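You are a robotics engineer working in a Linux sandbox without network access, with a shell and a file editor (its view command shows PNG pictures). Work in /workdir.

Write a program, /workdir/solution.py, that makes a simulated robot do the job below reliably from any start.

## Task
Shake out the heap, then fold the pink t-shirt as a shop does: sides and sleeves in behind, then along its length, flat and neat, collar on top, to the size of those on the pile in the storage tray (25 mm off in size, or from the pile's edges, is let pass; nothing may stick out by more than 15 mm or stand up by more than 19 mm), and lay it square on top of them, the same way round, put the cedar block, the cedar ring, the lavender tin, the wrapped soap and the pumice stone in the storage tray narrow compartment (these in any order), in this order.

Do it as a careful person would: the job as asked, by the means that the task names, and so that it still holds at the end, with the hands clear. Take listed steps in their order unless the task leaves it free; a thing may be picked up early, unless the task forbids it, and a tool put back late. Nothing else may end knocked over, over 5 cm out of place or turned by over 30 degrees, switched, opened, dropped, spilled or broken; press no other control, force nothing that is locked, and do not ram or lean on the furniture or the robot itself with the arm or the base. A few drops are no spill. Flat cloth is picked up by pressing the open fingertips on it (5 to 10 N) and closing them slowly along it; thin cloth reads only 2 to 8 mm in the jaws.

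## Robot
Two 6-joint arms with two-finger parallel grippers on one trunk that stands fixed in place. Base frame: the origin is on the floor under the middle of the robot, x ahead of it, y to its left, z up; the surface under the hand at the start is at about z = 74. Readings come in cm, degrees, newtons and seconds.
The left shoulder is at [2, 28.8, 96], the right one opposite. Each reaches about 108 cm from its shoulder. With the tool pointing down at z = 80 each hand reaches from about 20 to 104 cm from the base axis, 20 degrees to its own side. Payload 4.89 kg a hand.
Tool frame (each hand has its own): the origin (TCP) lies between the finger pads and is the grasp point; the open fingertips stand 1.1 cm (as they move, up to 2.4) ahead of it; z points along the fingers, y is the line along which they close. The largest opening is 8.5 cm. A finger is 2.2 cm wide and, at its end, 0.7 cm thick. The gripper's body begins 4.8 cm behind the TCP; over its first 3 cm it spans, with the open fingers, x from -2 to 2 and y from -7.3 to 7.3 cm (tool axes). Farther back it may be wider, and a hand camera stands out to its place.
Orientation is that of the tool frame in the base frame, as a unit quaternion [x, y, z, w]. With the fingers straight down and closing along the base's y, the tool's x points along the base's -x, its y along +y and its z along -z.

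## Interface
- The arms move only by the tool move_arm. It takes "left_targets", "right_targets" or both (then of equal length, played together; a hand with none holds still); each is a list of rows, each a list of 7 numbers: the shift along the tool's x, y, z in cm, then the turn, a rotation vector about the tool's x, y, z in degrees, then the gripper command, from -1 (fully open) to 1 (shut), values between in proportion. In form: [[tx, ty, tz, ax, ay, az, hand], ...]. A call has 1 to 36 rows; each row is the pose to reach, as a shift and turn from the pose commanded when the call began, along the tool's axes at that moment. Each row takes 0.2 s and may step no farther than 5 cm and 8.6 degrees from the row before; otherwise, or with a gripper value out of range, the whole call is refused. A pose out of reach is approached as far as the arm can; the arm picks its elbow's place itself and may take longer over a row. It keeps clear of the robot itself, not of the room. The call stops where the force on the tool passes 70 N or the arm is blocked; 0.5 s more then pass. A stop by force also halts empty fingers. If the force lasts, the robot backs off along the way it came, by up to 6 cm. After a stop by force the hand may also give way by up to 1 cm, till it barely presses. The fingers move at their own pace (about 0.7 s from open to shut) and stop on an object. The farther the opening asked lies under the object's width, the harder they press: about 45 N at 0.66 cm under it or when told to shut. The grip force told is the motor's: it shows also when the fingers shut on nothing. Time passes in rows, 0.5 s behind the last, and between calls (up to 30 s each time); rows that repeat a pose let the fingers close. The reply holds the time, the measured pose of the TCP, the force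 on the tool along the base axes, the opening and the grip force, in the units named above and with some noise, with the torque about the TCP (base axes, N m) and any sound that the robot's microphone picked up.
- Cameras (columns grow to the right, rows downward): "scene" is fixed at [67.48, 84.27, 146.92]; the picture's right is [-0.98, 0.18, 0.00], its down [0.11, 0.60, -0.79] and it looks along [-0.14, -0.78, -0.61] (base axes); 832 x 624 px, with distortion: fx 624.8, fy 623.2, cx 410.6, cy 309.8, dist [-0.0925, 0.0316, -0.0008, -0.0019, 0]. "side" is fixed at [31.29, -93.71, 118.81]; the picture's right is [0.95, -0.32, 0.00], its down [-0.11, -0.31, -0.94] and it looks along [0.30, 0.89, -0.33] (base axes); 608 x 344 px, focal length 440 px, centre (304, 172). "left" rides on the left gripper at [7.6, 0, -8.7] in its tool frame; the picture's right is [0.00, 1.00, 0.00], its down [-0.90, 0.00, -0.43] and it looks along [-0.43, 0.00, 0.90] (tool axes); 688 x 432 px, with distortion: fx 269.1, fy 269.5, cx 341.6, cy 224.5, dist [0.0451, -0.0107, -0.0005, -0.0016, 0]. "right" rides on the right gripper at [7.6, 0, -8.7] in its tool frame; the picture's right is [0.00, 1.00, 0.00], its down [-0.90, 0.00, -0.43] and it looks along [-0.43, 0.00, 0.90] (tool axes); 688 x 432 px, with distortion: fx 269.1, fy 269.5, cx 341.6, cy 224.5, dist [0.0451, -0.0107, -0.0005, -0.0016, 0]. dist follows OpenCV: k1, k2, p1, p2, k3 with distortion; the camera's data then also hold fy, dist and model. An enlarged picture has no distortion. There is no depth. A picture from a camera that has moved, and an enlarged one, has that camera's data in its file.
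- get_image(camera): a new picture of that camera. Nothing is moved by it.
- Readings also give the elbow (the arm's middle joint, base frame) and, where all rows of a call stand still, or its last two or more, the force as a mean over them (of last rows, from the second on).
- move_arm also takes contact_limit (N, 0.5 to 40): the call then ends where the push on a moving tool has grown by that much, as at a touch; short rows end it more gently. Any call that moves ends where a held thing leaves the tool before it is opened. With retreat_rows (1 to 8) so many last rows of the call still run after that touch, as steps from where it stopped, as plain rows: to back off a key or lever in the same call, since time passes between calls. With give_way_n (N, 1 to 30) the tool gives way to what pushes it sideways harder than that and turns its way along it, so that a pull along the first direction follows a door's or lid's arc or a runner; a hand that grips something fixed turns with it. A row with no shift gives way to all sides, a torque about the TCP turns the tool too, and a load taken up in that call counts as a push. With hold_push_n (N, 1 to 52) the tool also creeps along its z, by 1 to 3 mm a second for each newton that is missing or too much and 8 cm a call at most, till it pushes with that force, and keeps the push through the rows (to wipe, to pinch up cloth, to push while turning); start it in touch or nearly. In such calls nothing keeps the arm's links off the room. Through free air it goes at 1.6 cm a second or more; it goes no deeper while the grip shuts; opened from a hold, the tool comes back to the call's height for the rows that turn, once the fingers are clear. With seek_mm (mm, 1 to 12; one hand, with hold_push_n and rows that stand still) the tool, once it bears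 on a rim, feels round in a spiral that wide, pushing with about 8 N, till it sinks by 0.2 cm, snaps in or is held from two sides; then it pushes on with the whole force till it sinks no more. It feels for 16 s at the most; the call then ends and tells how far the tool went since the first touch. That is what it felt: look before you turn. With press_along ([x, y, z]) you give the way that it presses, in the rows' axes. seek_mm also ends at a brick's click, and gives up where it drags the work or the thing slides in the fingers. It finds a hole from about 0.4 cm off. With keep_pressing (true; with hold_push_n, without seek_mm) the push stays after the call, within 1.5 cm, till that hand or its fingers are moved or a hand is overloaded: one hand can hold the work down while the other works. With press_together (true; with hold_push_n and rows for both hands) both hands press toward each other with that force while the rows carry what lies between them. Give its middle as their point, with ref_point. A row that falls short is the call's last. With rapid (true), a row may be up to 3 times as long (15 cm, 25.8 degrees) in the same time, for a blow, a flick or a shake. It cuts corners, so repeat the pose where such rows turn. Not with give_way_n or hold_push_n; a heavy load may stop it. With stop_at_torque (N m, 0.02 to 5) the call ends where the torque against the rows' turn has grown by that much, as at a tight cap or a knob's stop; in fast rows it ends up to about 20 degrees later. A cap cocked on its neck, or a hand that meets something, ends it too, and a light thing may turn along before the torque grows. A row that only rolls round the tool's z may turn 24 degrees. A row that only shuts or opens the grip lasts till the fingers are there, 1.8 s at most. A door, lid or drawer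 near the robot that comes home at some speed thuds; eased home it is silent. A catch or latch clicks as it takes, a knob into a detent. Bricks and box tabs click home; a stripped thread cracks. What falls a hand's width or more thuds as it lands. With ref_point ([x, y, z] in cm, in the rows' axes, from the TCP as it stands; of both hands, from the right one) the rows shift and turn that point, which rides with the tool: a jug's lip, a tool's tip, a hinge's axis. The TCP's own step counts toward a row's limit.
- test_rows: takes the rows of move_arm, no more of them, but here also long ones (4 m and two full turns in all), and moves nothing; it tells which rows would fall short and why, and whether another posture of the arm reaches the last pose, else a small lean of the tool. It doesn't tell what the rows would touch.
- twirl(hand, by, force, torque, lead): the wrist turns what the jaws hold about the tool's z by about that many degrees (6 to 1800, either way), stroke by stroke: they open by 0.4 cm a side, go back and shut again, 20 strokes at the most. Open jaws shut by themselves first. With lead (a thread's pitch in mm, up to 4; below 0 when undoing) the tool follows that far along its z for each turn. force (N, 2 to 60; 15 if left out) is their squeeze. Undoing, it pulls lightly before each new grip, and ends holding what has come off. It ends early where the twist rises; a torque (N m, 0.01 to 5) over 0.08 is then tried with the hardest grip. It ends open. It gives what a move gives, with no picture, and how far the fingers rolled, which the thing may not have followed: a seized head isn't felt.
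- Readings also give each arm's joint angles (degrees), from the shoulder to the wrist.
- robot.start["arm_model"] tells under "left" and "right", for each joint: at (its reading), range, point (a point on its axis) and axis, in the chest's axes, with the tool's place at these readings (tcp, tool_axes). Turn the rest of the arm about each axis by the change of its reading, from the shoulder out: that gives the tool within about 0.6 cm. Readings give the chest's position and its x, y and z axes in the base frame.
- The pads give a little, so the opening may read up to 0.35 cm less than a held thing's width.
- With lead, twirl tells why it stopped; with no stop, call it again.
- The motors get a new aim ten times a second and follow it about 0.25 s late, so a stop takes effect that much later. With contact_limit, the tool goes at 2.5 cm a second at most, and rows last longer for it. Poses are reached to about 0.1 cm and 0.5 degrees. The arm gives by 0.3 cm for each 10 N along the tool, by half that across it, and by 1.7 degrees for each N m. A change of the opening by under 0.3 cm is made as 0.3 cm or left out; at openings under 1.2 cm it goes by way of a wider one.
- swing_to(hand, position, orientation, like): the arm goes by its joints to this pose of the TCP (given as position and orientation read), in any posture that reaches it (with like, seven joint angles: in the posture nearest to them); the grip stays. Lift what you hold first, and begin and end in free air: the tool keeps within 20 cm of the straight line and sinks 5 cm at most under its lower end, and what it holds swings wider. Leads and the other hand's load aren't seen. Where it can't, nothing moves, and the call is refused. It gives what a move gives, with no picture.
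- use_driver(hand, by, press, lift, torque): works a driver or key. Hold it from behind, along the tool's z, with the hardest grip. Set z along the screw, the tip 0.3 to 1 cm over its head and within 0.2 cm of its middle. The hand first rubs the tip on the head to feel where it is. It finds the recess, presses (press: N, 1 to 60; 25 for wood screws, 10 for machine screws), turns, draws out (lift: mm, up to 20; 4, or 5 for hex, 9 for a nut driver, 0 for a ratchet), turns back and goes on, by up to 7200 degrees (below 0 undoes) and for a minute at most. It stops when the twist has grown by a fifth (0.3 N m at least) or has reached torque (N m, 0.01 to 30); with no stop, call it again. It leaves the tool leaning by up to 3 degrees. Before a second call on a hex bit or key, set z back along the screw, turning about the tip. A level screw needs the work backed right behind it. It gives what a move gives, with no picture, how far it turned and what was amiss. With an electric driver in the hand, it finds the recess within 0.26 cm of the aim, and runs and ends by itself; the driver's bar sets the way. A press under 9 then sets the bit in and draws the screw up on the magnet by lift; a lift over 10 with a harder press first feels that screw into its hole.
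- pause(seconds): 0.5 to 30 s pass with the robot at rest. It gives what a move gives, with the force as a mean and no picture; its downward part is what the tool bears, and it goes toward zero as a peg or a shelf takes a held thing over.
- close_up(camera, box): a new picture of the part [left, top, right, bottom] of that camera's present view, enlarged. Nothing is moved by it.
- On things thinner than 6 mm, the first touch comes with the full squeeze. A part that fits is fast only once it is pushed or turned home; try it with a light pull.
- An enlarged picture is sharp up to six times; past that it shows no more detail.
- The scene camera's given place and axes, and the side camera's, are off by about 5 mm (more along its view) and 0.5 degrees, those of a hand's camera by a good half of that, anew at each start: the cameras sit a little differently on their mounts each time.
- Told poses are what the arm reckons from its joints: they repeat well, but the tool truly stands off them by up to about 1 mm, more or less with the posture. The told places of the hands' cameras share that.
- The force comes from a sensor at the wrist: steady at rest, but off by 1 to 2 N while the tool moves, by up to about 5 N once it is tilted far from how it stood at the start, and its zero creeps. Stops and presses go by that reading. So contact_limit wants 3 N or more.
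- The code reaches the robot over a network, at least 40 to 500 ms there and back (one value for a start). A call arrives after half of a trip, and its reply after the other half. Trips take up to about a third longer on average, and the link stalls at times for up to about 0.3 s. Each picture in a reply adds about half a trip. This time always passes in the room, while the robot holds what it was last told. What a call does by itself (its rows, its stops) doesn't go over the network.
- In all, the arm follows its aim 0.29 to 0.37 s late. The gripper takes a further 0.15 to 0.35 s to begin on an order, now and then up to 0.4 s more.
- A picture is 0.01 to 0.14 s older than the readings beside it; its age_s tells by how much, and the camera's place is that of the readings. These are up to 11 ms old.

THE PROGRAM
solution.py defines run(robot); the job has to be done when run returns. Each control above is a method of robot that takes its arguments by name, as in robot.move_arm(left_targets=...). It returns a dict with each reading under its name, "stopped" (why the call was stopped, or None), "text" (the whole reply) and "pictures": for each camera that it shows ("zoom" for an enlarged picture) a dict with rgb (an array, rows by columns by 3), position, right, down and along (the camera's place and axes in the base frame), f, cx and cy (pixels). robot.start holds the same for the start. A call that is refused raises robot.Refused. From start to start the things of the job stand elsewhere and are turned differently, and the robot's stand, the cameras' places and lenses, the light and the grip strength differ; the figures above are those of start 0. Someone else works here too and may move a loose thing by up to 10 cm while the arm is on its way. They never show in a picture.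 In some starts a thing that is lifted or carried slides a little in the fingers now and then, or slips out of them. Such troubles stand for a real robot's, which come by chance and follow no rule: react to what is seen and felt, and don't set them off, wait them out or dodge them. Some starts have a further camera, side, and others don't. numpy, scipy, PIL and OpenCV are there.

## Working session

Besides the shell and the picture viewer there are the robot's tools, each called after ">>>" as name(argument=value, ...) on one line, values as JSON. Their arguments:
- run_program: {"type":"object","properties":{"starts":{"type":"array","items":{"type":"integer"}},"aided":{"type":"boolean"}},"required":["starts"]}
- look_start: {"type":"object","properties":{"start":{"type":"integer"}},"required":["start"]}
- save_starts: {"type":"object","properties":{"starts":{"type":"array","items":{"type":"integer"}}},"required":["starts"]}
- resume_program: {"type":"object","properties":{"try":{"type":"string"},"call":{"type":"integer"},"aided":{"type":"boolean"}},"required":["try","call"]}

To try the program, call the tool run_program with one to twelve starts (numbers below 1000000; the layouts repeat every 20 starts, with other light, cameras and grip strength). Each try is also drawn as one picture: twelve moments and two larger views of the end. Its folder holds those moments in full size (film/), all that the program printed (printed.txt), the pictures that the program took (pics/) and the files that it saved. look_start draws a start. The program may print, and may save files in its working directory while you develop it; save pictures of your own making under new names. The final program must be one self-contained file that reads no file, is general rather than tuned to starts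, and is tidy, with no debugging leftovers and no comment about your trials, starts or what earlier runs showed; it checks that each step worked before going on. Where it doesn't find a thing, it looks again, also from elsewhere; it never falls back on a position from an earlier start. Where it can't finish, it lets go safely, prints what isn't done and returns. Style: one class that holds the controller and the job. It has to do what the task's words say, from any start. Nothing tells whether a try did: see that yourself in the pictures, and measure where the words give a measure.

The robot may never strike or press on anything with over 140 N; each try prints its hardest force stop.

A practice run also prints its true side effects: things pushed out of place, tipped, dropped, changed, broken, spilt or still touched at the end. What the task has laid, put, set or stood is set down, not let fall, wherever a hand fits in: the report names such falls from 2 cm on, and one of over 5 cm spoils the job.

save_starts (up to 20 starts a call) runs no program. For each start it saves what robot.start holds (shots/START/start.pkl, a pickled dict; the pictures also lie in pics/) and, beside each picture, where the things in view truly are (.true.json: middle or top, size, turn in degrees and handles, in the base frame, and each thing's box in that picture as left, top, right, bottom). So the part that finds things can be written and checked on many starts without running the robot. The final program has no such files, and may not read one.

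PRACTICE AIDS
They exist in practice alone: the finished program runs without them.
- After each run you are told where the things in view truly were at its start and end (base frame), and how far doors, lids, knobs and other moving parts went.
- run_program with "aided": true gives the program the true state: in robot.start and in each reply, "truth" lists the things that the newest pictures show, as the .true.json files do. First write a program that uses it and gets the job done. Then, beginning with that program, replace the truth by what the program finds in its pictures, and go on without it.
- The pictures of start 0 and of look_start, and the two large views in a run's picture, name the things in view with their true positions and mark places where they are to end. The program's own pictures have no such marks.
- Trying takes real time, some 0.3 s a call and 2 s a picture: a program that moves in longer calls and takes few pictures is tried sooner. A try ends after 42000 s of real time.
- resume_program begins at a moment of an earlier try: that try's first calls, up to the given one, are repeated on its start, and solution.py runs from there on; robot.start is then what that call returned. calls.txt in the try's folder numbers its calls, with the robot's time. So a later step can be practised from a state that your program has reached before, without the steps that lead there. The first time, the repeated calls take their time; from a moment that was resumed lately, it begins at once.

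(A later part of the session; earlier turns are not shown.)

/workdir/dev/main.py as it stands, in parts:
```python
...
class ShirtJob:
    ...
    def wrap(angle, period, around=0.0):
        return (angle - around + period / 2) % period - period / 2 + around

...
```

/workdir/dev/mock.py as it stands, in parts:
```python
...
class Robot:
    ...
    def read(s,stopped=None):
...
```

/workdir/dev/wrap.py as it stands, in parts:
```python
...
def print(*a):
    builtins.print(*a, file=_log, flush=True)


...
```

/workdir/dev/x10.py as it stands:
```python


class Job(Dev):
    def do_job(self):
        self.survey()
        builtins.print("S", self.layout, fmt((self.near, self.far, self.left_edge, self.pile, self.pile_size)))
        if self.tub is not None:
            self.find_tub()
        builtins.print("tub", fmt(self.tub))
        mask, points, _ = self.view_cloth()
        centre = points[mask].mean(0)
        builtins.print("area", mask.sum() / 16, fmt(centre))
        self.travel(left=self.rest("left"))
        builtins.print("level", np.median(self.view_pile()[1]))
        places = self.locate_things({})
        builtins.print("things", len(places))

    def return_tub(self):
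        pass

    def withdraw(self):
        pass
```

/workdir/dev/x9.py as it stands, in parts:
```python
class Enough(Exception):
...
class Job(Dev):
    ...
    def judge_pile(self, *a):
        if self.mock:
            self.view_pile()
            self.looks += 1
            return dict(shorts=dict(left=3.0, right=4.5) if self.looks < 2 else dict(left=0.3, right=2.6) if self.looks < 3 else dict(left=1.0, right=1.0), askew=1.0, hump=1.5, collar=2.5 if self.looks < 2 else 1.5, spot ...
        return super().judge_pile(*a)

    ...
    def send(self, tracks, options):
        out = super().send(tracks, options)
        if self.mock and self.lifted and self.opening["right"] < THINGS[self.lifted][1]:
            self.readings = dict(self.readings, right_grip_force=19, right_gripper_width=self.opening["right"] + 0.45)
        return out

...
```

View /workdir/dev/o.png

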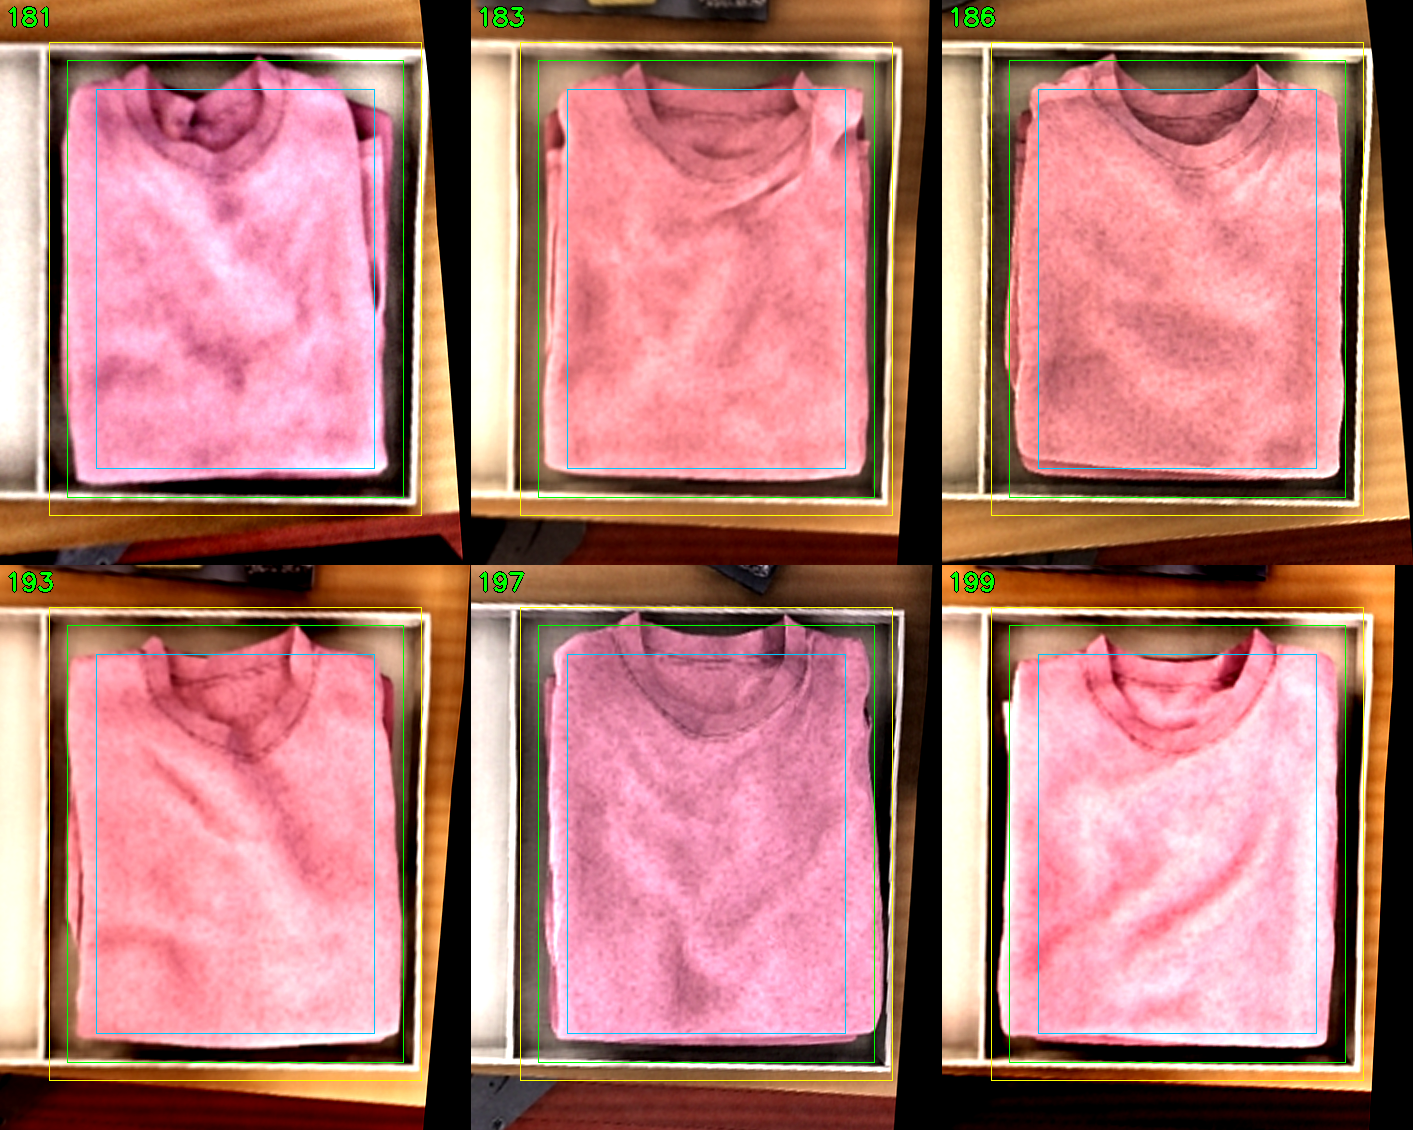

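```bash
cd /workdir; cp solution.py dev/solution_waveF.py; cp dev/main.py solution.py; awk 'length>120' dev/main.py | wc -l; wc -l dev/main.py; cat dev/x9.py; cat dev/wrap.py
```

```text
0
1494 dev/main.py


class Enough(Exception):
    pass


class Job(Dev):
    filming = False
    flips = 0
    looks = 0
    lifted = None

    CAPS = dict(take_lowest=7000, lay_flat=8400, fold_first_side=9300, take_back=0)
    testing = False

    def check(self, name):
        if not self.mock and not self.testing and time.time() - _T0 > self.CAPS.get(name, 1e9):
            raise Enough(name)
        if not self.mock and self.readings["clock"] > dict(grab_tip=185, grab_heap=185, fold_first_side=335).get(name, 1e9):
            raise Enough(name)

    # ---- mock hooks
    def grab_heap(self, *a):
        hand = super().grab_heap(*a)
        if self.mock:
            self.robot.c.pin[hand] = tuple(v[:1] for v in self.robot.c.pin[hand])
        return hand

    def lay_diagonal(self):
        super().lay_diagonal()
        if self.mock:
            self.mock_flat(1)

    def lay_flat(self, *a, **k):
        super().lay_flat(*a, **k)
        if self.mock:
            self.mock_flat(1)

    def neckband(self, *a):
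        self.flips += 1
        out = super().neckband(*a)
        return (0.05 if self.flips > 2 else 0.01) if self.mock else out

    def fold_first_side(self, *a):
        super().fold_first_side(*a)
        if self.mock and self.flips <= 2:
            self.mock_flat(1)

    def judge_pile(self, *a):
        if self.mock:
            self.view_pile()
            self.looks += 1
            return dict(shorts=dict(left=3.0, right=4.5) if self.looks < 2 else dict(left=0.3, right=2.6) if self.looks < 3 else dict(left=1.0, right=1.0), askew=1.0, hump=1.5, collar=2.5 if self.looks < 2 else 1.5, spots=[np.array(p) for p in ((-15.,11.),(-15.,-11.),(15.,0.))])
        return super().judge_pile(*a)

    def spot_thing(self, name, picture, centre, reach):
        if self.mock:
            t = self.robot.T[name]
            return 0.9 * (np.abs(np.array(t["centre"][:2]) - centre[:2]).max() < reach), np.array([*t["centre"][:2], t["yaw"] if t["size"][0] > t["size"][1] + .5 else t["yaw"] + 90 if t["size"][1] > t["size"][0] + .5 else 0.0]), BOARD_TOP
        out = super().spot_thing(name, picture, centre, reach)
        t = self.things.get(name)
        if out[0] > 0.35 or reach < 20:
            print("   spot", name, reach, fmt(out), "true", t and (t["centre"], t.get("yaw")))
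        return out

    def carry_thing(self, name, *a):
        if self.mock:
            self.lifted = name
        out = super().carry_thing(name, *a)
        if self.mock:
            self.robot.T[name].update(centre=self.now("right")[:3].tolist(), yaw=self.tray[2] + (0 if self.robot.T[name]["size"][0] >= self.robot.T[name]["size"][1] else 90))
            self.lifted = None
        return out

    def send(self, tracks, options):
        out = super().send(tracks, options)
        if self.mock and self.lifted and self.opening["right"] < THINGS[self.lifted][1]:
            self.readings = dict(self.readings, right_grip_force=19, right_gripper_width=self.opening["right"] + 0.45)
        return out

    # ---- filming and trials
    def move(self, *legs, **k):
        out = super().move(*legs, **k)
        if self.holding and self.filming:
            self.snap("scene")
        return out

    def lay_on_pile(self, *a):
        self.filming = True
        return super().lay_on_pile(*a)

    def measure_folded(self, guess, length):
        mask, points, _ = self.view_cloth()
        place, size = self.measure_fold(guess, points[mask])
        _, edges = self.long_edges(place, points[mask])
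        print("   widths", np.round(edges[1] - edges[-1], 1)[::2])
        if (np.abs(edges[1] - edges[-1] - self.size[1]).max() > 5 or abs(size[0] - length) > 6) and not self.mock:
            raise RuntimeError("the shirt did not fold to the pile's size")
        return place, size, mask, points

    def view_pile(self):
        if self.mock:
            self.read_pile = lambda pictures: (np.zeros((5, 2)), np.full(5, 78.0))
        out = super().view_pile()
        if not self.mock:
            self.zoom("right", self.pile, (46, 38), PILE_TOP + 2)
            self.snap("scene", "side")
        return out

    def comb_out(self, *a):
        super().comb_out(*a)
        self.filming = False
        self.snap("scene")

    def neaten(self, level):
        self.filming = False
        print("   level", level)
        good = super().neaten(level)
        print("   good", good)
        builtins.print("good", good, round(self.readings["clock"]))
        return good

    def carry_cap(self):
        if not self.mock and time.time() - _T0 > 15400:
            raise RuntimeError("capped")

    def locate_things(self, *a):
        self.carry_cap()
        return super().locate_things(*a)

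    def do_shirt(self):
        print(self.near, self.far, self.left_edge, fmt(self.pile), fmt(self.pile_size), fmt(self.tray))
        try:
            super().do_shirt()
        except Enough as e:
            builtins.print("capped", e)
            self.filming = False
            self.shirt_laid = str(e) == "take_back"
            self.let_go()
        self.filming = False


# ======================================================================= development only
import time, json, traceback, builtins
_log = open("log.txt", "w")
_T0 = time.time()


def print(*a):
    builtins.print(*a, file=_log, flush=True)


def fmt(v):
        if "rgb" in v:
            return "pic"
        return "{" + " ".join(f"{k}:{fmt(x)}" for k, x in v.items() if k not in ("rgb", "tones")) [:300] + "}"
    if isinstance(v, (list, tuple)):
        return "(" + " ".join(map(fmt, v)) + ")"
    if isinstance(v, np.ndarray):
        return "[" + " ".join(f"{x:.1f}" for x in v.ravel()) + "]" if v.size < 10 and v.dtype.kind in 'fi' else f"<{v.shape}>"
    if isinstance(v, (float, np.floating)):
        return f"{v:.3f}" if abs(v) < 1 else f"{v:.1f}"
    return str(v)


STARTS = np.array([[54.5, 13.38, 108.55], [61.09, 15.64, 110.04], [55.78, 5.69, 103.56], [57.25, 19.49, 106.69], [62.82, 15.59, 102.21], [54.45, 13.5, 106.48], [52.14, 20.66, 108.48], [55.82, 4.96, 106.48], [55.04, 10.57, 108.28], [55.0, 11.04, 104.44], [53.74, 16.17, 108.2], [55.04, 10.64, 108.45], [55.9, 4.27, 102.39], [55.35, 8.63, 102.94], [54.61, 12.3, 102.64], [56.49, 21.81, 109.39], [63.46, 25.85, 111.45], [55.75, 5.6, 106.07], [59.71, 21.68, 111.01], [56.08, 0.16, 107.53]])


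class Dev(ShirtJob):
    def __init__(self, robot):
        super().__init__(robot)
        self.layout = int(np.linalg.norm(STARTS - robot.start["left_position"], axis=1).argmin())
        self.mock = robot.start.get("mock")
        self.calls = 0
        self.T = None

    def send(self, tracks, options):
        out = super().send(tracks, options)
        self.calls += 1
        L = self.readings
        print(f"   {time.time()-_T0:.0f}s c{L['clock']:.1f} #{self.robot.n if self.mock else self.calls} n{len(next(iter(tracks.values())))} {fmt(options) if options else ''} {(out or '')[:70]}",
              *[f"| {h[0]} {fmt(self.now(h))} e{np.linalg.norm(self.now(h)[:3]-tracks[h][-1][:3]):.1f} F{fmt(np.array(L[h+'_wrist_force']))} w{L[h+'_gripper_width']} g{L[h+'_grip_force']:.0f}" for h in tracks],
              [l for l in L.get("text", "").split("\n") if "ound" in l] or "")
        self.note(L)
        return out

    def note(self, L):
        for t in L.get("truth") or []:
            if t["name"] == "pink t-shirt" and t != self.T:
                self.T = t
                print("        T", fmt([np.array(p) for p in t["own_corners"] + [t["neck"]]]), {k: v for k, v in t.items() if k not in ("own_corners", "neck", "name", "box", "corners")})

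    def photo(self, hand):
        L = self.robot.get_image(camera=hand)
        self.calls += 1
        self.note(L)
        self.things = {t["name"]: t for t in L.get("truth") or []}
        print(f"   photo #{self.calls} {hand}")
        return dict(self.develop(L["pictures"][hand]), shut=hand in self.holding)

    def zoom(self, hand, place, size, z):
        picture = self.photo(hand)
        u, v, _ = self.project(picture, self.to_world(place, self.corners(size)), z)
        box = [int(max(u.min(), 0)), int(max(v.min(), 0)), int(min(u.max(), 687)), int(min(v.max(), 431))]
        self.robot.close_up(camera=hand, box=box)
        self.calls += 1

    def snap(self, *cams):
        for c in cams:
            if not self.mock:
                try:
                    self.note(self.robot.get_image(camera=c))
                    self.calls += 1
                    if c in SIDE:
                        print(f"   photo #{self.calls} snap")
                except Exception:
                    pass

    def mock_flat(self, s=-1):
        c = self.robot.c
        c.x = np.c_[max(self.near + 5, 26) + 21 + s * -c.uv[:, 0], self.middle + s * (c.uv[:, 1] - 33), 74.3 + 0 * c.uv[:, 0]]
        c.v[:] = 0

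    def check(self, name):
        pass


def traced(name):
    inner = getattr(Dev, name)
    static = isinstance(ShirtJob.__dict__.get(name), staticmethod)

    def outer(self, *a, **k):
        if name != "fit_part":
            print(f"> {name}", fmt(a), fmt(k) if k else "")
        self.check(name)
        out = inner(*a, **k) if static else inner(self, *a, **k)
        if out is not None:
            print(f"< {name}", fmt(out), fmt(self.tub) if name == "read_tub" else "")
        if name.startswith("match_"):
            print("   area", a[0].sum() / 16)
        return out
    setattr(Dev, name, outer)


for _n in """survey find_tray find_pile find_tub read_tub move_tub view_cloth pinch release let_go grab_heap heap_top take_lowest stretch lay_diagonal lay_flat
 free_shoulders match_spread neckband far_line grab_tip shake_by_shoulders pinch_line pinch_tip fold_first_side fold_second_side uncurl_cuff fit_part end_of
 measure_folded fold_hem measure_fold lay_on_pile comb_out skim_collar draw_shoulders pat_fold pat_hump view_pile judge_pile neaten take_back locate_things carry_thing free_slot""".split():
    if hasattr(Dev, _n):
        traced(_n)


def run(robot):
    job = Job(robot)
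    try:
        job.run()
    except Exception as e:
        print(traceback.format_exc())
        builtins.print("EXC", repr(e)[:150])
    builtins.print(f"clock {job.readings['clock']:.0f} real {time.time()-_T0:.0f}")
```

```bash
cd /workdir; grep -n "def " dev/main.py; sed -n '/def lay_on_pile/,/def put_things/p' dev/main.py | head -330
```

```text
56:    def __init__(self, robot):
70:    def heading(angle):
74:    def bearing(vector):
78:    def wrap(angle, period, around=0.0):
81:    def to_world(self, place, points):
85:    def to_local(self, place, points):
90:    def grid(xs, ys, cell=0.25):
93:    def within(self, place, size, points, margin=0.0):
97:    def tray_edge(self):
102:    def size(self):
107:    def middle(self):
114:    def axes(pose):
119:    def shortfall(self, hand, pose):
131:    def pose(self, hand, xy, z, yaw=None, lean=(0.0, 0.0), level=False):
150:    def now(self, hand):
158:    def shifted(pose, shift):
162:    def drawn_in(opening):
166:    def raised(self, hand, by):
170:    def width(self, hand):
173:    def move(self, *legs, may_stop=False, **options):
188:    def follow(self, tracks, may_stop, options):
210:    def send(self, tracks, options):
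232:    def travel(self, **poses):
236:    def rest(self, hand):
242:    def camera_over(self, hand, xy, height, yaw=None, back=0.0):
255:    def develop(picture):
266:    def photo(self, hand):
270:    def project(picture, points, z):
286:    def tones(self, pictures, points, z):
299:    def coloured(tones, colour):
310:    def likeness(tones, look, on_white):
312:        def ramp(value, none, full):
329:    def patches(mask, smooth=3, close=3):
337:    def box_around(self, points, around=0.0):
343:    def long_edges(self, place, cloth):
352:    def measure_fold(self, guess, cloth):
362:    def outline(*lines):
374:    def fit(self, mask, points, outline, guess, shift, turn):
380:        def misses(place, offsets=0.0, order=1):
397:    def corners(size):
400:    def relief(self, pictures, points, levels, window):
402:        def blur(image):
416:    def survey(self):
431:    def read_survey(self, pictures, points):
453:    def top_shirt(self, picture, points, z):
465:    def tray_views(self):
472:    def read_tray(self, picture, points):
483:    def find_pile(self):
493:    def find_tub(self):
500:    def read_tub(self, picture):
505:        def on_table(spots, margin):
530:    def move_tub(self, goal):
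542:            def at(place, z):
562:    def clear_tub(self):
569:    def return_tub(self):
583:    def cloth_in(self, pictures, z=TABLE + 0.4):
597:    def view_cloth(self):
607:    def has_room(self, points):
613:    def inset(self, mask, points, spot, margin=2.2):
620:    def touch(self, hand, xy, yaw, z=TABLE):
623:    def pinch(self, poses, opening, thickness=0.1, shut=None):
627:        def above(height, where=poses):
631:        def gape(width):
652:    def pinch_line(self, hem, shoulder):
658:    def pinch_edge(self, at, opening, thickness, outside=0.7):
667:    def release(self, hands, opening=4.0):
675:    def let_go(self):
690:    def shake(self, poses):
696:    def tip_of(cloth, remoteness):
705:    def grab_heap(self, centre):
722:    def grab_tip(self, mask, points):
730:    def pinch_tip(self, hand, spot, way):
734:    def heap_top(self, pictures, centre):
748:    def take_lowest(self, hand, bunched=False):
779:    def apart(self, x, span, height, lean=0.0, y=None, yaws=INWARD):
785:    def stretch(self, most):
791:    def lay_diagonal(self):
797:        def at(x, height):
804:    def shake_by_shoulders(self, spots):
814:        def at(centre, height, ahead=0.0):
840:    def lay_flat(self, left_yaw=INWARD["left"]):
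844:        def at(x, height, slack=0.0):
857:    def shoulder_line(across):
860:    def collar_to(self, across):
865:    def fit_part(self, mask, points, lines, side, anchor, guess, shift, turn):
874:    def fit_collar(self, mask, points, nape, yaw, across=12.0):
878:    def free_shoulders(self, mask, points):
891:    def match_spread(self, mask, points):
905:    def far_line(self, mask, points, whole, collar, across):
907:        def along(place):
919:    def neckband(self, picture, place):
931:    def shake_out(self):
964:    def unravel(self, hand, times):
972:    def fold_first_side(self, hem, shoulder):
976:        def at(x, height, lean=0.0, span=slack + 3.2):
986:    def fold_second_side(self, place, mask, points):
1006:        def at(part, rise, lean, pull=0.7):
1021:    def uncurl_cuff(self, tip, corner):
1026:        def at(opening, height):
1036:    def abreast(self, place, along, half, z, lean=0.0, level=False):
1045:    def end_of(self, place, cloth, end):
1054:    def measure_folded(self, guess, length):
1063:    def fold_hem(self, strip, size, mask, points):
1095:    def comb_out(self, grip, half, z, length):
1099:        def at(ahead, height, wider=0.0):
1111:    def fold(self, hem, shoulder):
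1121:    def lay_on_pile(self, bundle, size, mask, points):
1145:    def skim_collar(self):
1147:        def at(ahead, height):
1154:    def draw_shoulders(self, shorts):
1158:        def at(part, z):
1167:    def pat_fold(self):
1171:        def at(z):
1178:    def pat_hump(self, spot):
1180:        def at(height):
1187:    def view_pile(self):
1197:    def read_pile(self, pictures):
1207:    def judge_pile(self, level):
1212:        def reach(axis, end, stations):
1237:    def neaten(self, level):
1261:    def take_back(self, level):
1274:    def do_shirt(self):
1301:    def compartment(self):
1304:    def beyond(self, name, place, points):
1312:    def spot_thing(self, name, picture, centre, reach):
1326:        def match(yaw):
1342:    def locate_things(self, set_down):
1360:    def stowed(self, name, place):
1364:    def free_slot(self, name, others, way):
1377:    def choose_grip(self, name, place, others, room, failures):
1386:        def clearance(grip):
1397:    def carry_thing(self, name, others, rough, failures):
1407:        def at(xy, height, angle=final_yaw):
1410:        def carry(start, end):
1416:        def lower(xy, height, angle):
1437:    def do_things(self):
1450:            def others(name):
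1453:            def difficulty(name):
1468:    def do_job(self):
1474:    def withdraw(self):
1478:    def run(self):
1493:def run(robot):
    def lay_on_pile(self, bundle, size, mask, points):
        """Pick the folded shirt up by its shoulders and hem, and lay it on the pile face up, its fold first."""
        edge, half = self.end_of(bundle, points[mask], 1)
        self.travel(**self.abreast(edge, -5, half, TABLE + 18))
        depth = self.pinch_edge(lambda inside, lean: self.abreast(edge, -inside, half, TABLE + 0.4, -lean, True),
                                OPEN, 0.8, outside=OPEN - SHOULDER_GRIP)
        hang = self.to_local(bundle, edge)[0] - depth + size[0] / 2
        start = np.array([*self.to_world(edge, (-depth - 0.8 * hang, 0)), edge[2]])
        drift = 0.9  # the fold hangs this far to the right of the hands
        first = self.to_world(self.pile, (0.3 - self.pile_size[0] / 2, drift - self.to_local(bundle, edge)[1] / 2))
        end = np.array([*first, self.wrap(self.pile[2] + 180, 360, edge[2])])
        high, half = PILE_TOP + hang + 4, half + 0.3
        legs = [{**self.abreast(start, 0.6 * hang, half, TABLE + 0.4 * hang), "pace": 2.5},
                {**self.abreast(start, 0, half, high), "pace": 3.5}]
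        for part in np.sin(np.linspace(0, np.pi / 2, 19)[1:]) ** 2:
            legs.append({**self.abreast(start + (end - start) * part, 0, half, high), "pace": 2 * SWIFT})
        self.move(*legs, {"rows": 3})
        legs = [{**self.abreast(end, 0, half, PILE_TOP + hang + 1), "pace": 2.0}]
        for part in np.linspace(0, 1, 15)[1:]:
            grip = np.array([*self.to_world(end, (-hang * part, drift * part)), end[2]])
            legs.append(self.abreast(grip, 0, half, PILE_TOP + hang + 1 - (hang - 1) * part, 25 * part))
        self.move(*legs)
        self.comb_out(grip, half, PILE_TOP, 2.5 - SHOULDER_GRIP)

    def skim_collar(self):
        """Pass the open fingertips just over the collar, to turn its edge down again where it has rolled back."""
        def at(ahead, height):
            spot, z = self.to_world(self.pile, (self.size[0] / 2 + ahead, 0)), PILE_TOP + height - self.drawn_in(OPEN)
            return {"right": self.pose("right", spot, z, self.pile[2], level=True)}

        self.move({**at(-8, 14), "open": {"right": OPEN}, "pace": SWIFT}, at(-8, 5), {**at(-8, 2.1), "pace": 1.0},
                  {**at(1, 1.4), "pace": 1.0}, at(1, 14))

    def draw_shoulders(self, shorts):
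        """Press shut fingertips on the shoulders and draw each toward its place, to take up curl and slack."""
        line = np.array([*self.to_world(self.pile, (self.size[0] / 2 - SHOULDER_DROP, 0)), self.pile[2] + 180])

        def at(part, z):
            behind = {hand: short + 2.0 - part * np.clip(short + 0.1, 0, 3) for hand, short in shorts.items()}
            return {hand: self.abreast(line, behind[hand], 10.0, PILE_TOP + z)[hand] for hand in SIDE}

        self.move({**at(0, 20), "open": dict.fromkeys(SIDE, SHUT), "pace": SWIFT}, at(0, 4),
                  {**at(0, 0.9), "pace": 1.0})
        self.move({"rows": 4}, {**at(1, 0.9), "rows": 7}, {}, hold_push_n=4)
        self.move({**{hand: self.raised(hand, 6) for hand in SIDE}, "pace": 2.0})

    def pat_fold(self):
        """Press the round fold of the shirt on the pile flat with the open fingertips."""
        line = np.array([*self.to_world(self.pile, (8.3 - self.size[0] / 2, 0)), self.pile[2] + 180])

        def at(z):
            return self.abreast(line, 0, 9.0, PILE_TOP + z)

        self.move({**at(20), "open": dict.fromkeys(SIDE, 6.0), "pace": SWIFT}, at(7))
        self.move({**at(0), "pace": 0.5}, contact_limit=8, may_stop=True)
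        self.move({"rows": 3}, {**at(7), "pace": 2.0})

    def pat_hump(self, spot):
        """Press the shirt on the pile down with the fingertips, at a spot given in the pile's own axes."""
        def at(height):
            return {"right": self.pose("right", self.to_world(self.pile, spot), PILE_TOP + height, level=True)}

        self.move({**at(12), "open": {"right": 2.5}, "pace": SWIFT}, at(7))
        self.move({**at(0), "pace": 0.5}, contact_limit=8, may_stop=True)
        self.move({"rows": 2}, {**at(8), "pace": 2.0})

    def view_pile(self):
        """The uppermost shirt in the tray: its points in the pile's own axes, and their heights."""
        aside = self.pose("left", (48, self.middle - 15), max(TABLE + 25, self.now("left")[2]), self.now("left")[3])
        self.move({"left": aside, "right": self.raised("right", 6), "pace": SWIFT})
        pictures = []
        for side in (3.5, -3.5):
            self.travel(right=self.camera_over("right", self.pile[:2] + (side, side + 1), 58, back=9.5))
            pictures.append(self.photo("right"))
        return self.read_pile(pictures)

    def read_pile(self, pictures):
        local = self.grid((-26, 26), (-22, 22))
        points = self.to_world(self.pile, local)
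        heights, scores = self.relief(pictures, points, np.arange(TABLE, PILE_TOP + 9, 0.25), 6)
        tops = [self.top_shirt(picture, points, PILE_TOP + 1) for picture in pictures]
        if any(top is None for top in tops):
            raise RuntimeError("no shirt is seen in the tray")
        heights = TABLE + cv2.medianBlur((4 * (heights - TABLE) * (scores > 0.5)).astype("u1"), 7) / 4
        return local[tops[0] & tops[1]], heights[tops[0] & tops[1]]

    def judge_pile(self, level):
        """Measure the faults of the shirt on the pile.

        Gives how far each shoulder falls short, how far its worst other edge is off, how high its collar
        stands, how high its highest hump stands, and the spots of its humps."""
        def reach(axis, end, stations):
            return np.array([(end * cloth[np.abs(cloth[:, 1 - axis] - station) < 0.5, axis]).max(initial=0.0)
                             for station in stations])

        cloth, heights = self.view_pile()
        length, width = self.pile_size / 2 + 0.6  # its rounded edges make the pile look a little smaller than it is
        inner = (np.abs(cloth) < (length - 3, width - 2)).all(1)
        if inner.sum() < 8 * self.size.prod() or np.median(heights[inner]) < level + 0.9:
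            raise RuntimeError("the shirt has not come to lie on the pile")
        edges = [reach(0, -1, (-9, 0, 9)) - length, *(reach(1, end, (-13, -4, 5)) - width for end in (1, -1))]
        overhang = np.percentile((np.abs(cloth) - (length, width)).max(1), 99.7)
        collar = np.append(heights[(cloth[:, 0] > length - 7) & (np.abs(cloth[:, 1]) < 7)], level)
        rises, spots = (heights - np.median(heights[inner])) * inner, []
        hump = np.percentile(rises[inner], 99)
        while len(spots) < 4 and np.sum(rises > 1.1) > 25:
            highest = cloth[rises >= np.sort(rises)[-25]]
            spots.append(highest[np.linalg.norm(highest - highest.mean(0), axis=1).argmin()])
            rises = rises * (np.linalg.norm(cloth - spots[-1], axis=1) > 5)
        cloth = cloth[heights > level + 0.45]
        centre = (reach(1, 1, (2, 5, 8)) - reach(1, -1, (2, 5, 8))).mean() / 2
        shorts = {hand: length - SHOULDER_DROP - reach(0, 1, centre + side * np.array([11.0, 12.0])).max()
                  for hand, side in SIDE.items()}
        return {"shorts": shorts, "askew": max(np.abs(edges).max(), overhang + 0.9),
                "collar": np.percentile(collar, 75) - level, "hump": hump, "spots": spots}

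    def neaten(self, level):
        """Put right the collar, the shoulders and the humps of the shirt on the pile; tells whether it can stay so."""
        faults = self.judge_pile(level)
        if faults["askew"] > 3.5:
            return False
        for enough in (0.9, 1.8, 2.6):
            rolled, short = faults["collar"] > 2.3 and enough < 2, enough < max(faults["shorts"].values()) < 9
            if not rolled and not short:
                break
            if rolled:
                self.skim_collar()
            if short:
                self.draw_shoulders(faults["shorts"])
            faults = self.judge_pile(level)
        if faults["hump"] > 1.2:
            self.pat_fold()
            faults = self.judge_pile(level)
        for enough in (1.4, 1.9):
            if faults["hump"] > enough:
                for spot in faults["spots"]:
                    self.pat_hump(spot)
                faults = self.judge_pile(level)
        return max(*faults["shorts"].values(), faults["askew"]) < 3.2 and faults["hump"] < 1.9

    def take_back(self, level):
        """If the shirt lies on the pile, lift it off and lay it out on the table again."""
        self.withdraw()
        cloth, heights = self.view_pile()
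        inner = (np.abs(cloth) < self.pile_size / 2 - 4).all(1) & (heights > level + 0.9)
        if inner.sum() > 1000:
            best = np.linalg.norm(cloth[inner] - cloth[inner].mean(0), axis=1).argmin()
            spot, z = self.to_world(self.pile, cloth[inner][best]), PILE_TOP + (heights[inner][best] - level) / 2
            self.travel(left=self.rest("left"))
            self.pinch({"right": self.touch("right", spot, INWARD["right"], z)}, 6.0)
            self.move({"right": self.raised("right", 30)})
            self.unravel(self.take_lowest("right", bunched=True), 2)

    def do_shirt(self):
        """Shake out, fold and lay the shirt, starting afresh from however it lies after a step that went wrong."""
        level = None  # of the bare pile, from when the shirt is carried there
        for _ in range(8):
            try:
                if level is not None:
                    self.take_back(level)
                    level = None
                folded = self.fold(*self.shake_out())
                self.find_pile()
                level = np.median(self.view_pile()[1])
                self.lay_on_pile(*folded)
                self.shirt_neat = self.neaten(level)
                if self.shirt_neat or self.readings["clock"] > PATIENCE - FRESH_START:
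                    self.shirt_laid = True
                    return
                print("folding the shirt: it does not lie neatly on the pile")
            except (RuntimeError, ValueError, IndexError) as trouble:
                print("folding the shirt:", trouble)
                self.let_go()
            if self.readings["clock"] > PATIENCE:
                break
        raise RuntimeError("the shirt could not be folded and laid on the pile")

    # ---------------------------------------------------------------- the small things

    @property
    def compartment(self):
        return np.array([*self.to_world(self.tray, (0, COMPARTMENT_OFFSET)), self.tray[2]])

    def beyond(self, name, place, points):
        """How far points lie outside a thing that stands at a place."""
        _, length, width, _ = THINGS[name]
        local = np.abs(self.to_local(place, points))
        if length == width:
            return np.linalg.norm(local, axis=-1) - length / 2
        return (local - (length / 2, width / 2)).max(-1)

    def spot_thing(self, name, picture, centre, reach):
        """The best match for a thing within reach of centre: its score, its place, and the level that it stands on."""
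        look, length, width, height = THINGS[name]
        cell = 0.12
        points = self.grid(centre[0] + np.array([-reach, reach]), centre[1] + np.array([-reach, reach]), cell)
        tones = self.tones([picture], points, BOARD_TOP + height)
        inside = self.within(self.compartment, COMPARTMENT_SIZE, points, -0.4)
        possible = (points[..., 0] > self.near + 1) & (points[..., 0] < self.far - 1)
        if look == "cream":
            possible &= inside | ~self.within(self.tray, TRAY_SIZE, points, 1.0)
            possible &= self.tub is None or ~self.within(self.tub, TUB_SIZE, points, 3.0)
        likeness = self.likeness(tones, look, inside) * possible
        window = self.grid((-40, 41), (-40, 41), 1) * cell

        def match(yaw):
            beyond = self.beyond(name, np.array([0, 0, yaw]), window)
            top = np.clip(0.5 - beyond / cell, 0, 1) * (beyond > -RING_WALL if "ring" in name else 1)
            rest = np.clip(0.5 - (beyond - 0.8) / cell, 0, 1) - top
            scores = cv2.filter2D(likeness, -1, top / top.sum() - rest / rest.sum(), borderType=cv2.BORDER_CONSTANT)
            return scores.max(), *points[np.unravel_index(scores.argmax(), scores.shape)], yaw

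        best = match(self.tray[2])
        if length != width:
            best = max(map(match, max(map(match, range(0, 180, 12)))[3] + np.arange(-7.5, 8, 1.5)))
        place = np.array(best[1:])
        around = np.abs(self.beyond(name, place, points) - 1.0) < 0.5
        if self.coloured(tones, "slate")[around].mean() > 0.3:
            return best[0], place, BOARD_TOP
        return best[0], place, TRAY_FLOOR if self.within(self.tray, TRAY_SIZE, place[:2]) else TABLE

    def locate_things(self, set_down):
        """Look into the compartment, at the board and, if need be, round about; gives the places of the things.

        A thing that the hand has felt come to rest in the compartment is there, unless it is plainly seen elsewhere."""
        board = self.to_world(self.tray, (TRAY_SIZE[0] / 2 + 12, 4))
        best = {name: (PLAIN, set_down[name]) if name in set_down else (LIKE, None) for name in THINGS}
        for count, centre in enumerate((self.compartment[:2], board, board + [0, 20], board - [0, 18], self.tray[:2])):
            self.travel(right=self.camera_over("right", centre, 38, back=9.5))
            picture = self.photo("right")
            for name in THINGS:
                best[name] = max(best[name], self.spot_thing(name, picture, centre, 23)[:2], key=lambda match: match[0])
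            seen = {name: match for name, match in best.items() if match[1] is not None}
            places = {name: place for name, (score, place) in seen.items() if not any(
                better > score and np.linalg.norm(other[:2] - place[:2]) < 1.5 for better, other in seen.values())}
            if count and len(places) == len(THINGS):
                break
        return {**set_down, **places}

    def stowed(self, name, place):
        corners = self.to_world(place, self.corners(np.array(THINGS[name][1:3])))
        return self.within(self.compartment, COMPARTMENT_SIZE, corners, 0.8).all()

    def free_slot(self, name, others, way):
        """The first spot this way along the compartment with room for the fingers, else the roomiest; and its room."""
        length, width = THINGS[name][1:3]
        slots = way * np.arange(length - COMPARTMENT_SIZE[0], COMPARTMENT_SIZE[0] - length, 0.2) / 2
        room = (COMPARTMENT_SIZE[0] - length) / 2 - np.abs(slots)
        for other, place in others.items():
            corners = self.to_local(self.compartment, self.to_world(place, self.corners(np.array(THINGS[other][1:3]))))
            low, high = corners.min(0), corners.max(0)
            if max(low[1], -high[1]) < width / 2 + 0.5:
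                room = np.minimum(room, np.maximum(low[0] - slots, slots - high[0]) - length / 2)
        best = np.minimum(room, FINGER_ROOM).argmax()
        return self.to_world(self.compartment, (slots[best], 0)), room[best]

    def choose_grip(self, name, place, others, room, failures):
        """The grip that keeps the fingers clearest: its yaw, its span, and its yaw in the compartment."""
        _, length, width, _ = THINGS[name]
        lengthwise, crosswise = self.tray[2] + 90, self.tray[2]
        if length == width:
            grips = [(yaw, length, lengthwise if room > 1.4 else crosswise) for yaw in (90, 70, 110, 45, 20, 0, -25)]
        else:
            grips = [(place[2] + 90, length, lengthwise)] * int(room > 1.4) + [(place[2], width, crosswise)]

        def clearance(grip):
            finger = self.grid((-1.1, 1.2), (grip[1] / 2 + 0.9, grip[1] / 2 + 2.2), 0.55).reshape(-1, 2)
            fingers = self.to_world(np.array([*place[:2], grip[0]]), np.vstack([finger, -finger]))
            walls = [np.abs((np.abs(self.to_local(box, fingers)) - np.divide(size, 2)).max(-1)) - 0.3
                     for box, size in ((self.tray, TRAY_SIZE), (self.compartment, COMPARTMENT_SIZE))]
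            return min(1.0, np.min(walls + [self.beyond(other, at, fingers) for other, at in others.items()]))

        grips.sort(key=clearance, reverse=True)
        yaw, span, final_yaw = grips[failures // 2 % len(grips)]
        return clearance((yaw, span)), self.wrap(yaw, 180, 45), span, final_yaw

    def carry_thing(self, name, others, rough, failures):
        """Look at a thing closely, take it, and set it down lengthwise in the compartment; gives its place there."""
        self.travel(right=self.camera_over("right", rough[:2], 24, back=9.5))
        score, place, foot = self.spot_thing(name, self.photo("right"), rough, 12)
        if score < LIKE:
            raise RuntimeError("it is no longer where it was seen")
        goal, room = self.free_slot(name, others, -1 if failures % 3 == 2 else 1)
        _, yaw, span, final_yaw = self.choose_grip(name, place, others, room, failures)
        entry, clear = self.to_world(self.compartment, (COMPARTMENT_SIZE[0] / 2 + 7, 0)), TRAY_RIM + 1.6

        def at(xy, height, angle=final_yaw):
            return {"right": self.pose("right", xy, height + 0.5 - self.drawn_in(span), angle, level=True)}

        def carry(start, end):
            self.move({**at(start[0], clear, start[1]), "pace": GENTLE}, {**at(entry, clear), "pace": 3.5},
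                      {**at(end[0], clear, end[1]), "pace": 3.5}, {})
            if self.readings["right_grip_force"] < 5:
                raise RuntimeError("it has slipped out of the fingers")

        def lower(xy, height, angle):
            self.move({**at(xy, height + 1.0, angle), "pace": 0.5}, {**at(xy, height - 0.1, angle), "pace": 0.15},
                      contact_limit=5, may_stop=True)
            return self.now("right")[2] - at(xy, height)["right"][2] < 1.55

        self.move({**at(place, foot + 5, yaw), "open": {"right": span + 1.8}, "pace": SWIFT}, {})
        score, latest, _ = self.spot_thing(name, self.photo("right"), place, 8)
        if score > LIKE and np.linalg.norm(latest[:2] - place[:2]) > 1.5:
            raise RuntimeError("it has been moved")
        self.move({**at(place, foot, yaw), "pace": 0.5}, contact_limit=8)
        self.move({"open": {"right": span - 0.45}}, {"rows": 2})
        if not span - 0.41 < self.width("right") < span + 0.9 or self.readings["right_grip_force"] < 5:
            raise RuntimeError("the fingers did not get hold of it")
        carry((place, yaw), (goal, final_yaw))
        if not lower(goal, TRAY_FLOOR, final_yaw):
            carry((goal, final_yaw), (place, yaw))
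            lower(place, foot, yaw)
            raise RuntimeError("something is in its way in the compartment")
        self.move({"open": {"right": span + 0.7}}, {**at(goal, clear + 3), "pace": GENTLE})
        return np.array([*goal, self.tray[2]])

    def do_things(self):
        """Carry one thing after another, the freest first, until all are seen to lie in the compartment."""
        self.travel(left=self.rest("left"))
        if not any(self.read_tray(*view) for view in self.tray_views()):
            print("the tray's rim is partly hidden: going by where it was last seen")
        failures, set_down = dict.fromkeys(THINGS, 0), {}
        for _ in range(20):
            places = self.locate_things(set_down)
            outside = [name for name in places if not self.stowed(name, places[name])]
            self.left_out = [name for name in THINGS if name in outside or name not in places]
            if not outside:
                break

            def others(name):
```

```bash
cd /workdir; python3 - <<'E'
s=open('dev/main.py').read()
def rep(a,b):
    global s
    assert s.count(a)==1,a
    s=s.replace(a,b)
rep("drift = 0.9  #","drift = 0.7  #")
rep('''        faults = self.judge_pile(level)
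        if faults["askew"] > 3.5:
''','''        def placed():
            return max(*faults["shorts"].values(), faults["askew"]) < 3.2

        faults = self.judge_pile(level)
        if faults["askew"] > 3.5:
            faults = self.judge_pile(level)
        if faults["askew"] > 3.5:
''')
rep('''        if faults["hump"] > 1.2:
''','''        in_place = placed()  # patting does not shift the edges
        if faults["hump"] > 1.2:
''')
rep('''return max(*faults["shorts"].values(), faults["askew"]) < 3.2 and faults["hump"] < 1.9''','''return (in_place or placed()) and faults["hump"] < 1.9''')
open('dev/main.py','w').write(s)
s=open('dev/x9.py').read()
rep("CAPS = dict(take_lowest=7000, lay_flat=8400, fold_first_side=9300, take_back=0)","CAPS = dict(take_lowest=5000, lay_flat=6000, fold_first_side=6800, take_back=0)")
rep('''    def send(self, tracks, options):
''','''    def send(self, tracks, options):
        if time.time() - _T0 > 8650:
            raise TimeUp("out of real time")
''')
rep("class Enough(Exception):","class TimeUp(BaseException):\n    pass\n\n\nclass Enough(Exception):")
rep("if self.holding and self.filming:","if False:")
open('dev/x10.py','w').write(s)
s=open('dev/wrap.py').read()
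rep('''    except Exception as e:
        print(traceback''','''    except (Exception, TimeUp) as e:
        print(traceback''')
open('dev/wrap10.py','w').write(s)
E
cat dev/main.py dev/wrap10.py dev/x10.py > solution.py; python3 -c "import solution"; sed -n '/def neaten/,/def take_back/p;/def do_job/,$p' dev/main.py; grep -h "real" runs/026*/*/printed.txt */026*/*/printed.txt 2>/dev/null | head
```

```text
    def neaten(self, level):
        """Put right the collar, the shoulders and the humps of the shirt on the pile; tells whether it can stay so."""
        def placed():
            return max(*faults["shorts"].values(), faults["askew"]) < 3.2

        faults = self.judge_pile(level)
        if faults["askew"] > 3.5:
            faults = self.judge_pile(level)
        if faults["askew"] > 3.5:
            return False
        for enough in (0.9, 1.8, 2.6):
            rolled, short = faults["collar"] > 2.3 and enough < 2, enough < max(faults["shorts"].values()) < 9
            if not rolled and not short:
                break
            if rolled:
                self.skim_collar()
            if short:
                self.draw_shoulders(faults["shorts"])
            faults = self.judge_pile(level)
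        in_place = placed()  # patting does not shift the edges
        if faults["hump"] > 1.2:
            self.pat_fold()
            faults = self.judge_pile(level)
        for enough in (1.4, 1.9):
            if faults["hump"] > enough:
                for spot in faults["spots"]:
                    self.pat_hump(spot)
                faults = self.judge_pile(level)
        return (in_place or placed()) and faults["hump"] < 1.9

    def take_back(self, level):
    def do_job(self):
        self.survey()
        self.clear_tub()
        self.do_shirt()
        self.do_things()

    def withdraw(self):
        if self.tray is not None:
            self.travel(**{hand: self.rest(hand) for hand in SIDE})

    def run(self):
        for part in (self.do_job, self.return_tub, self.withdraw):
            try:
                part()
            except (RuntimeError, ValueError, IndexError, self.robot.Refused) as trouble:
                print("stopped:", trouble)
                self.let_go()
        undone = [f"the {name} is not in the compartment" for name in self.left_out]
        if not self.shirt_neat:
            undone.insert(0, "the t-shirt does not lie neatly on the pile")
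        if self.tub_home is not None:
            undone.append("the clothes tub is not back in its place")
        print("not done: " + "; ".join(undone) if undone else "the job is done")


def run(robot):
    ShirtJob(robot).run()
```

```bash
cd /workdir; sed -i 's/> 8650/> 9000/; s/take_lowest=5000, lay_flat=6000, fold_first_side=6800/take_lowest=5400, lay_flat=6400, fold_first_side=7200/' dev/x10.py; cat dev/main.py dev/wrap10.py dev/x10.py > solution.py; python3 -c "import solution"; rm -f log.txt
```

```text
(no output)
```

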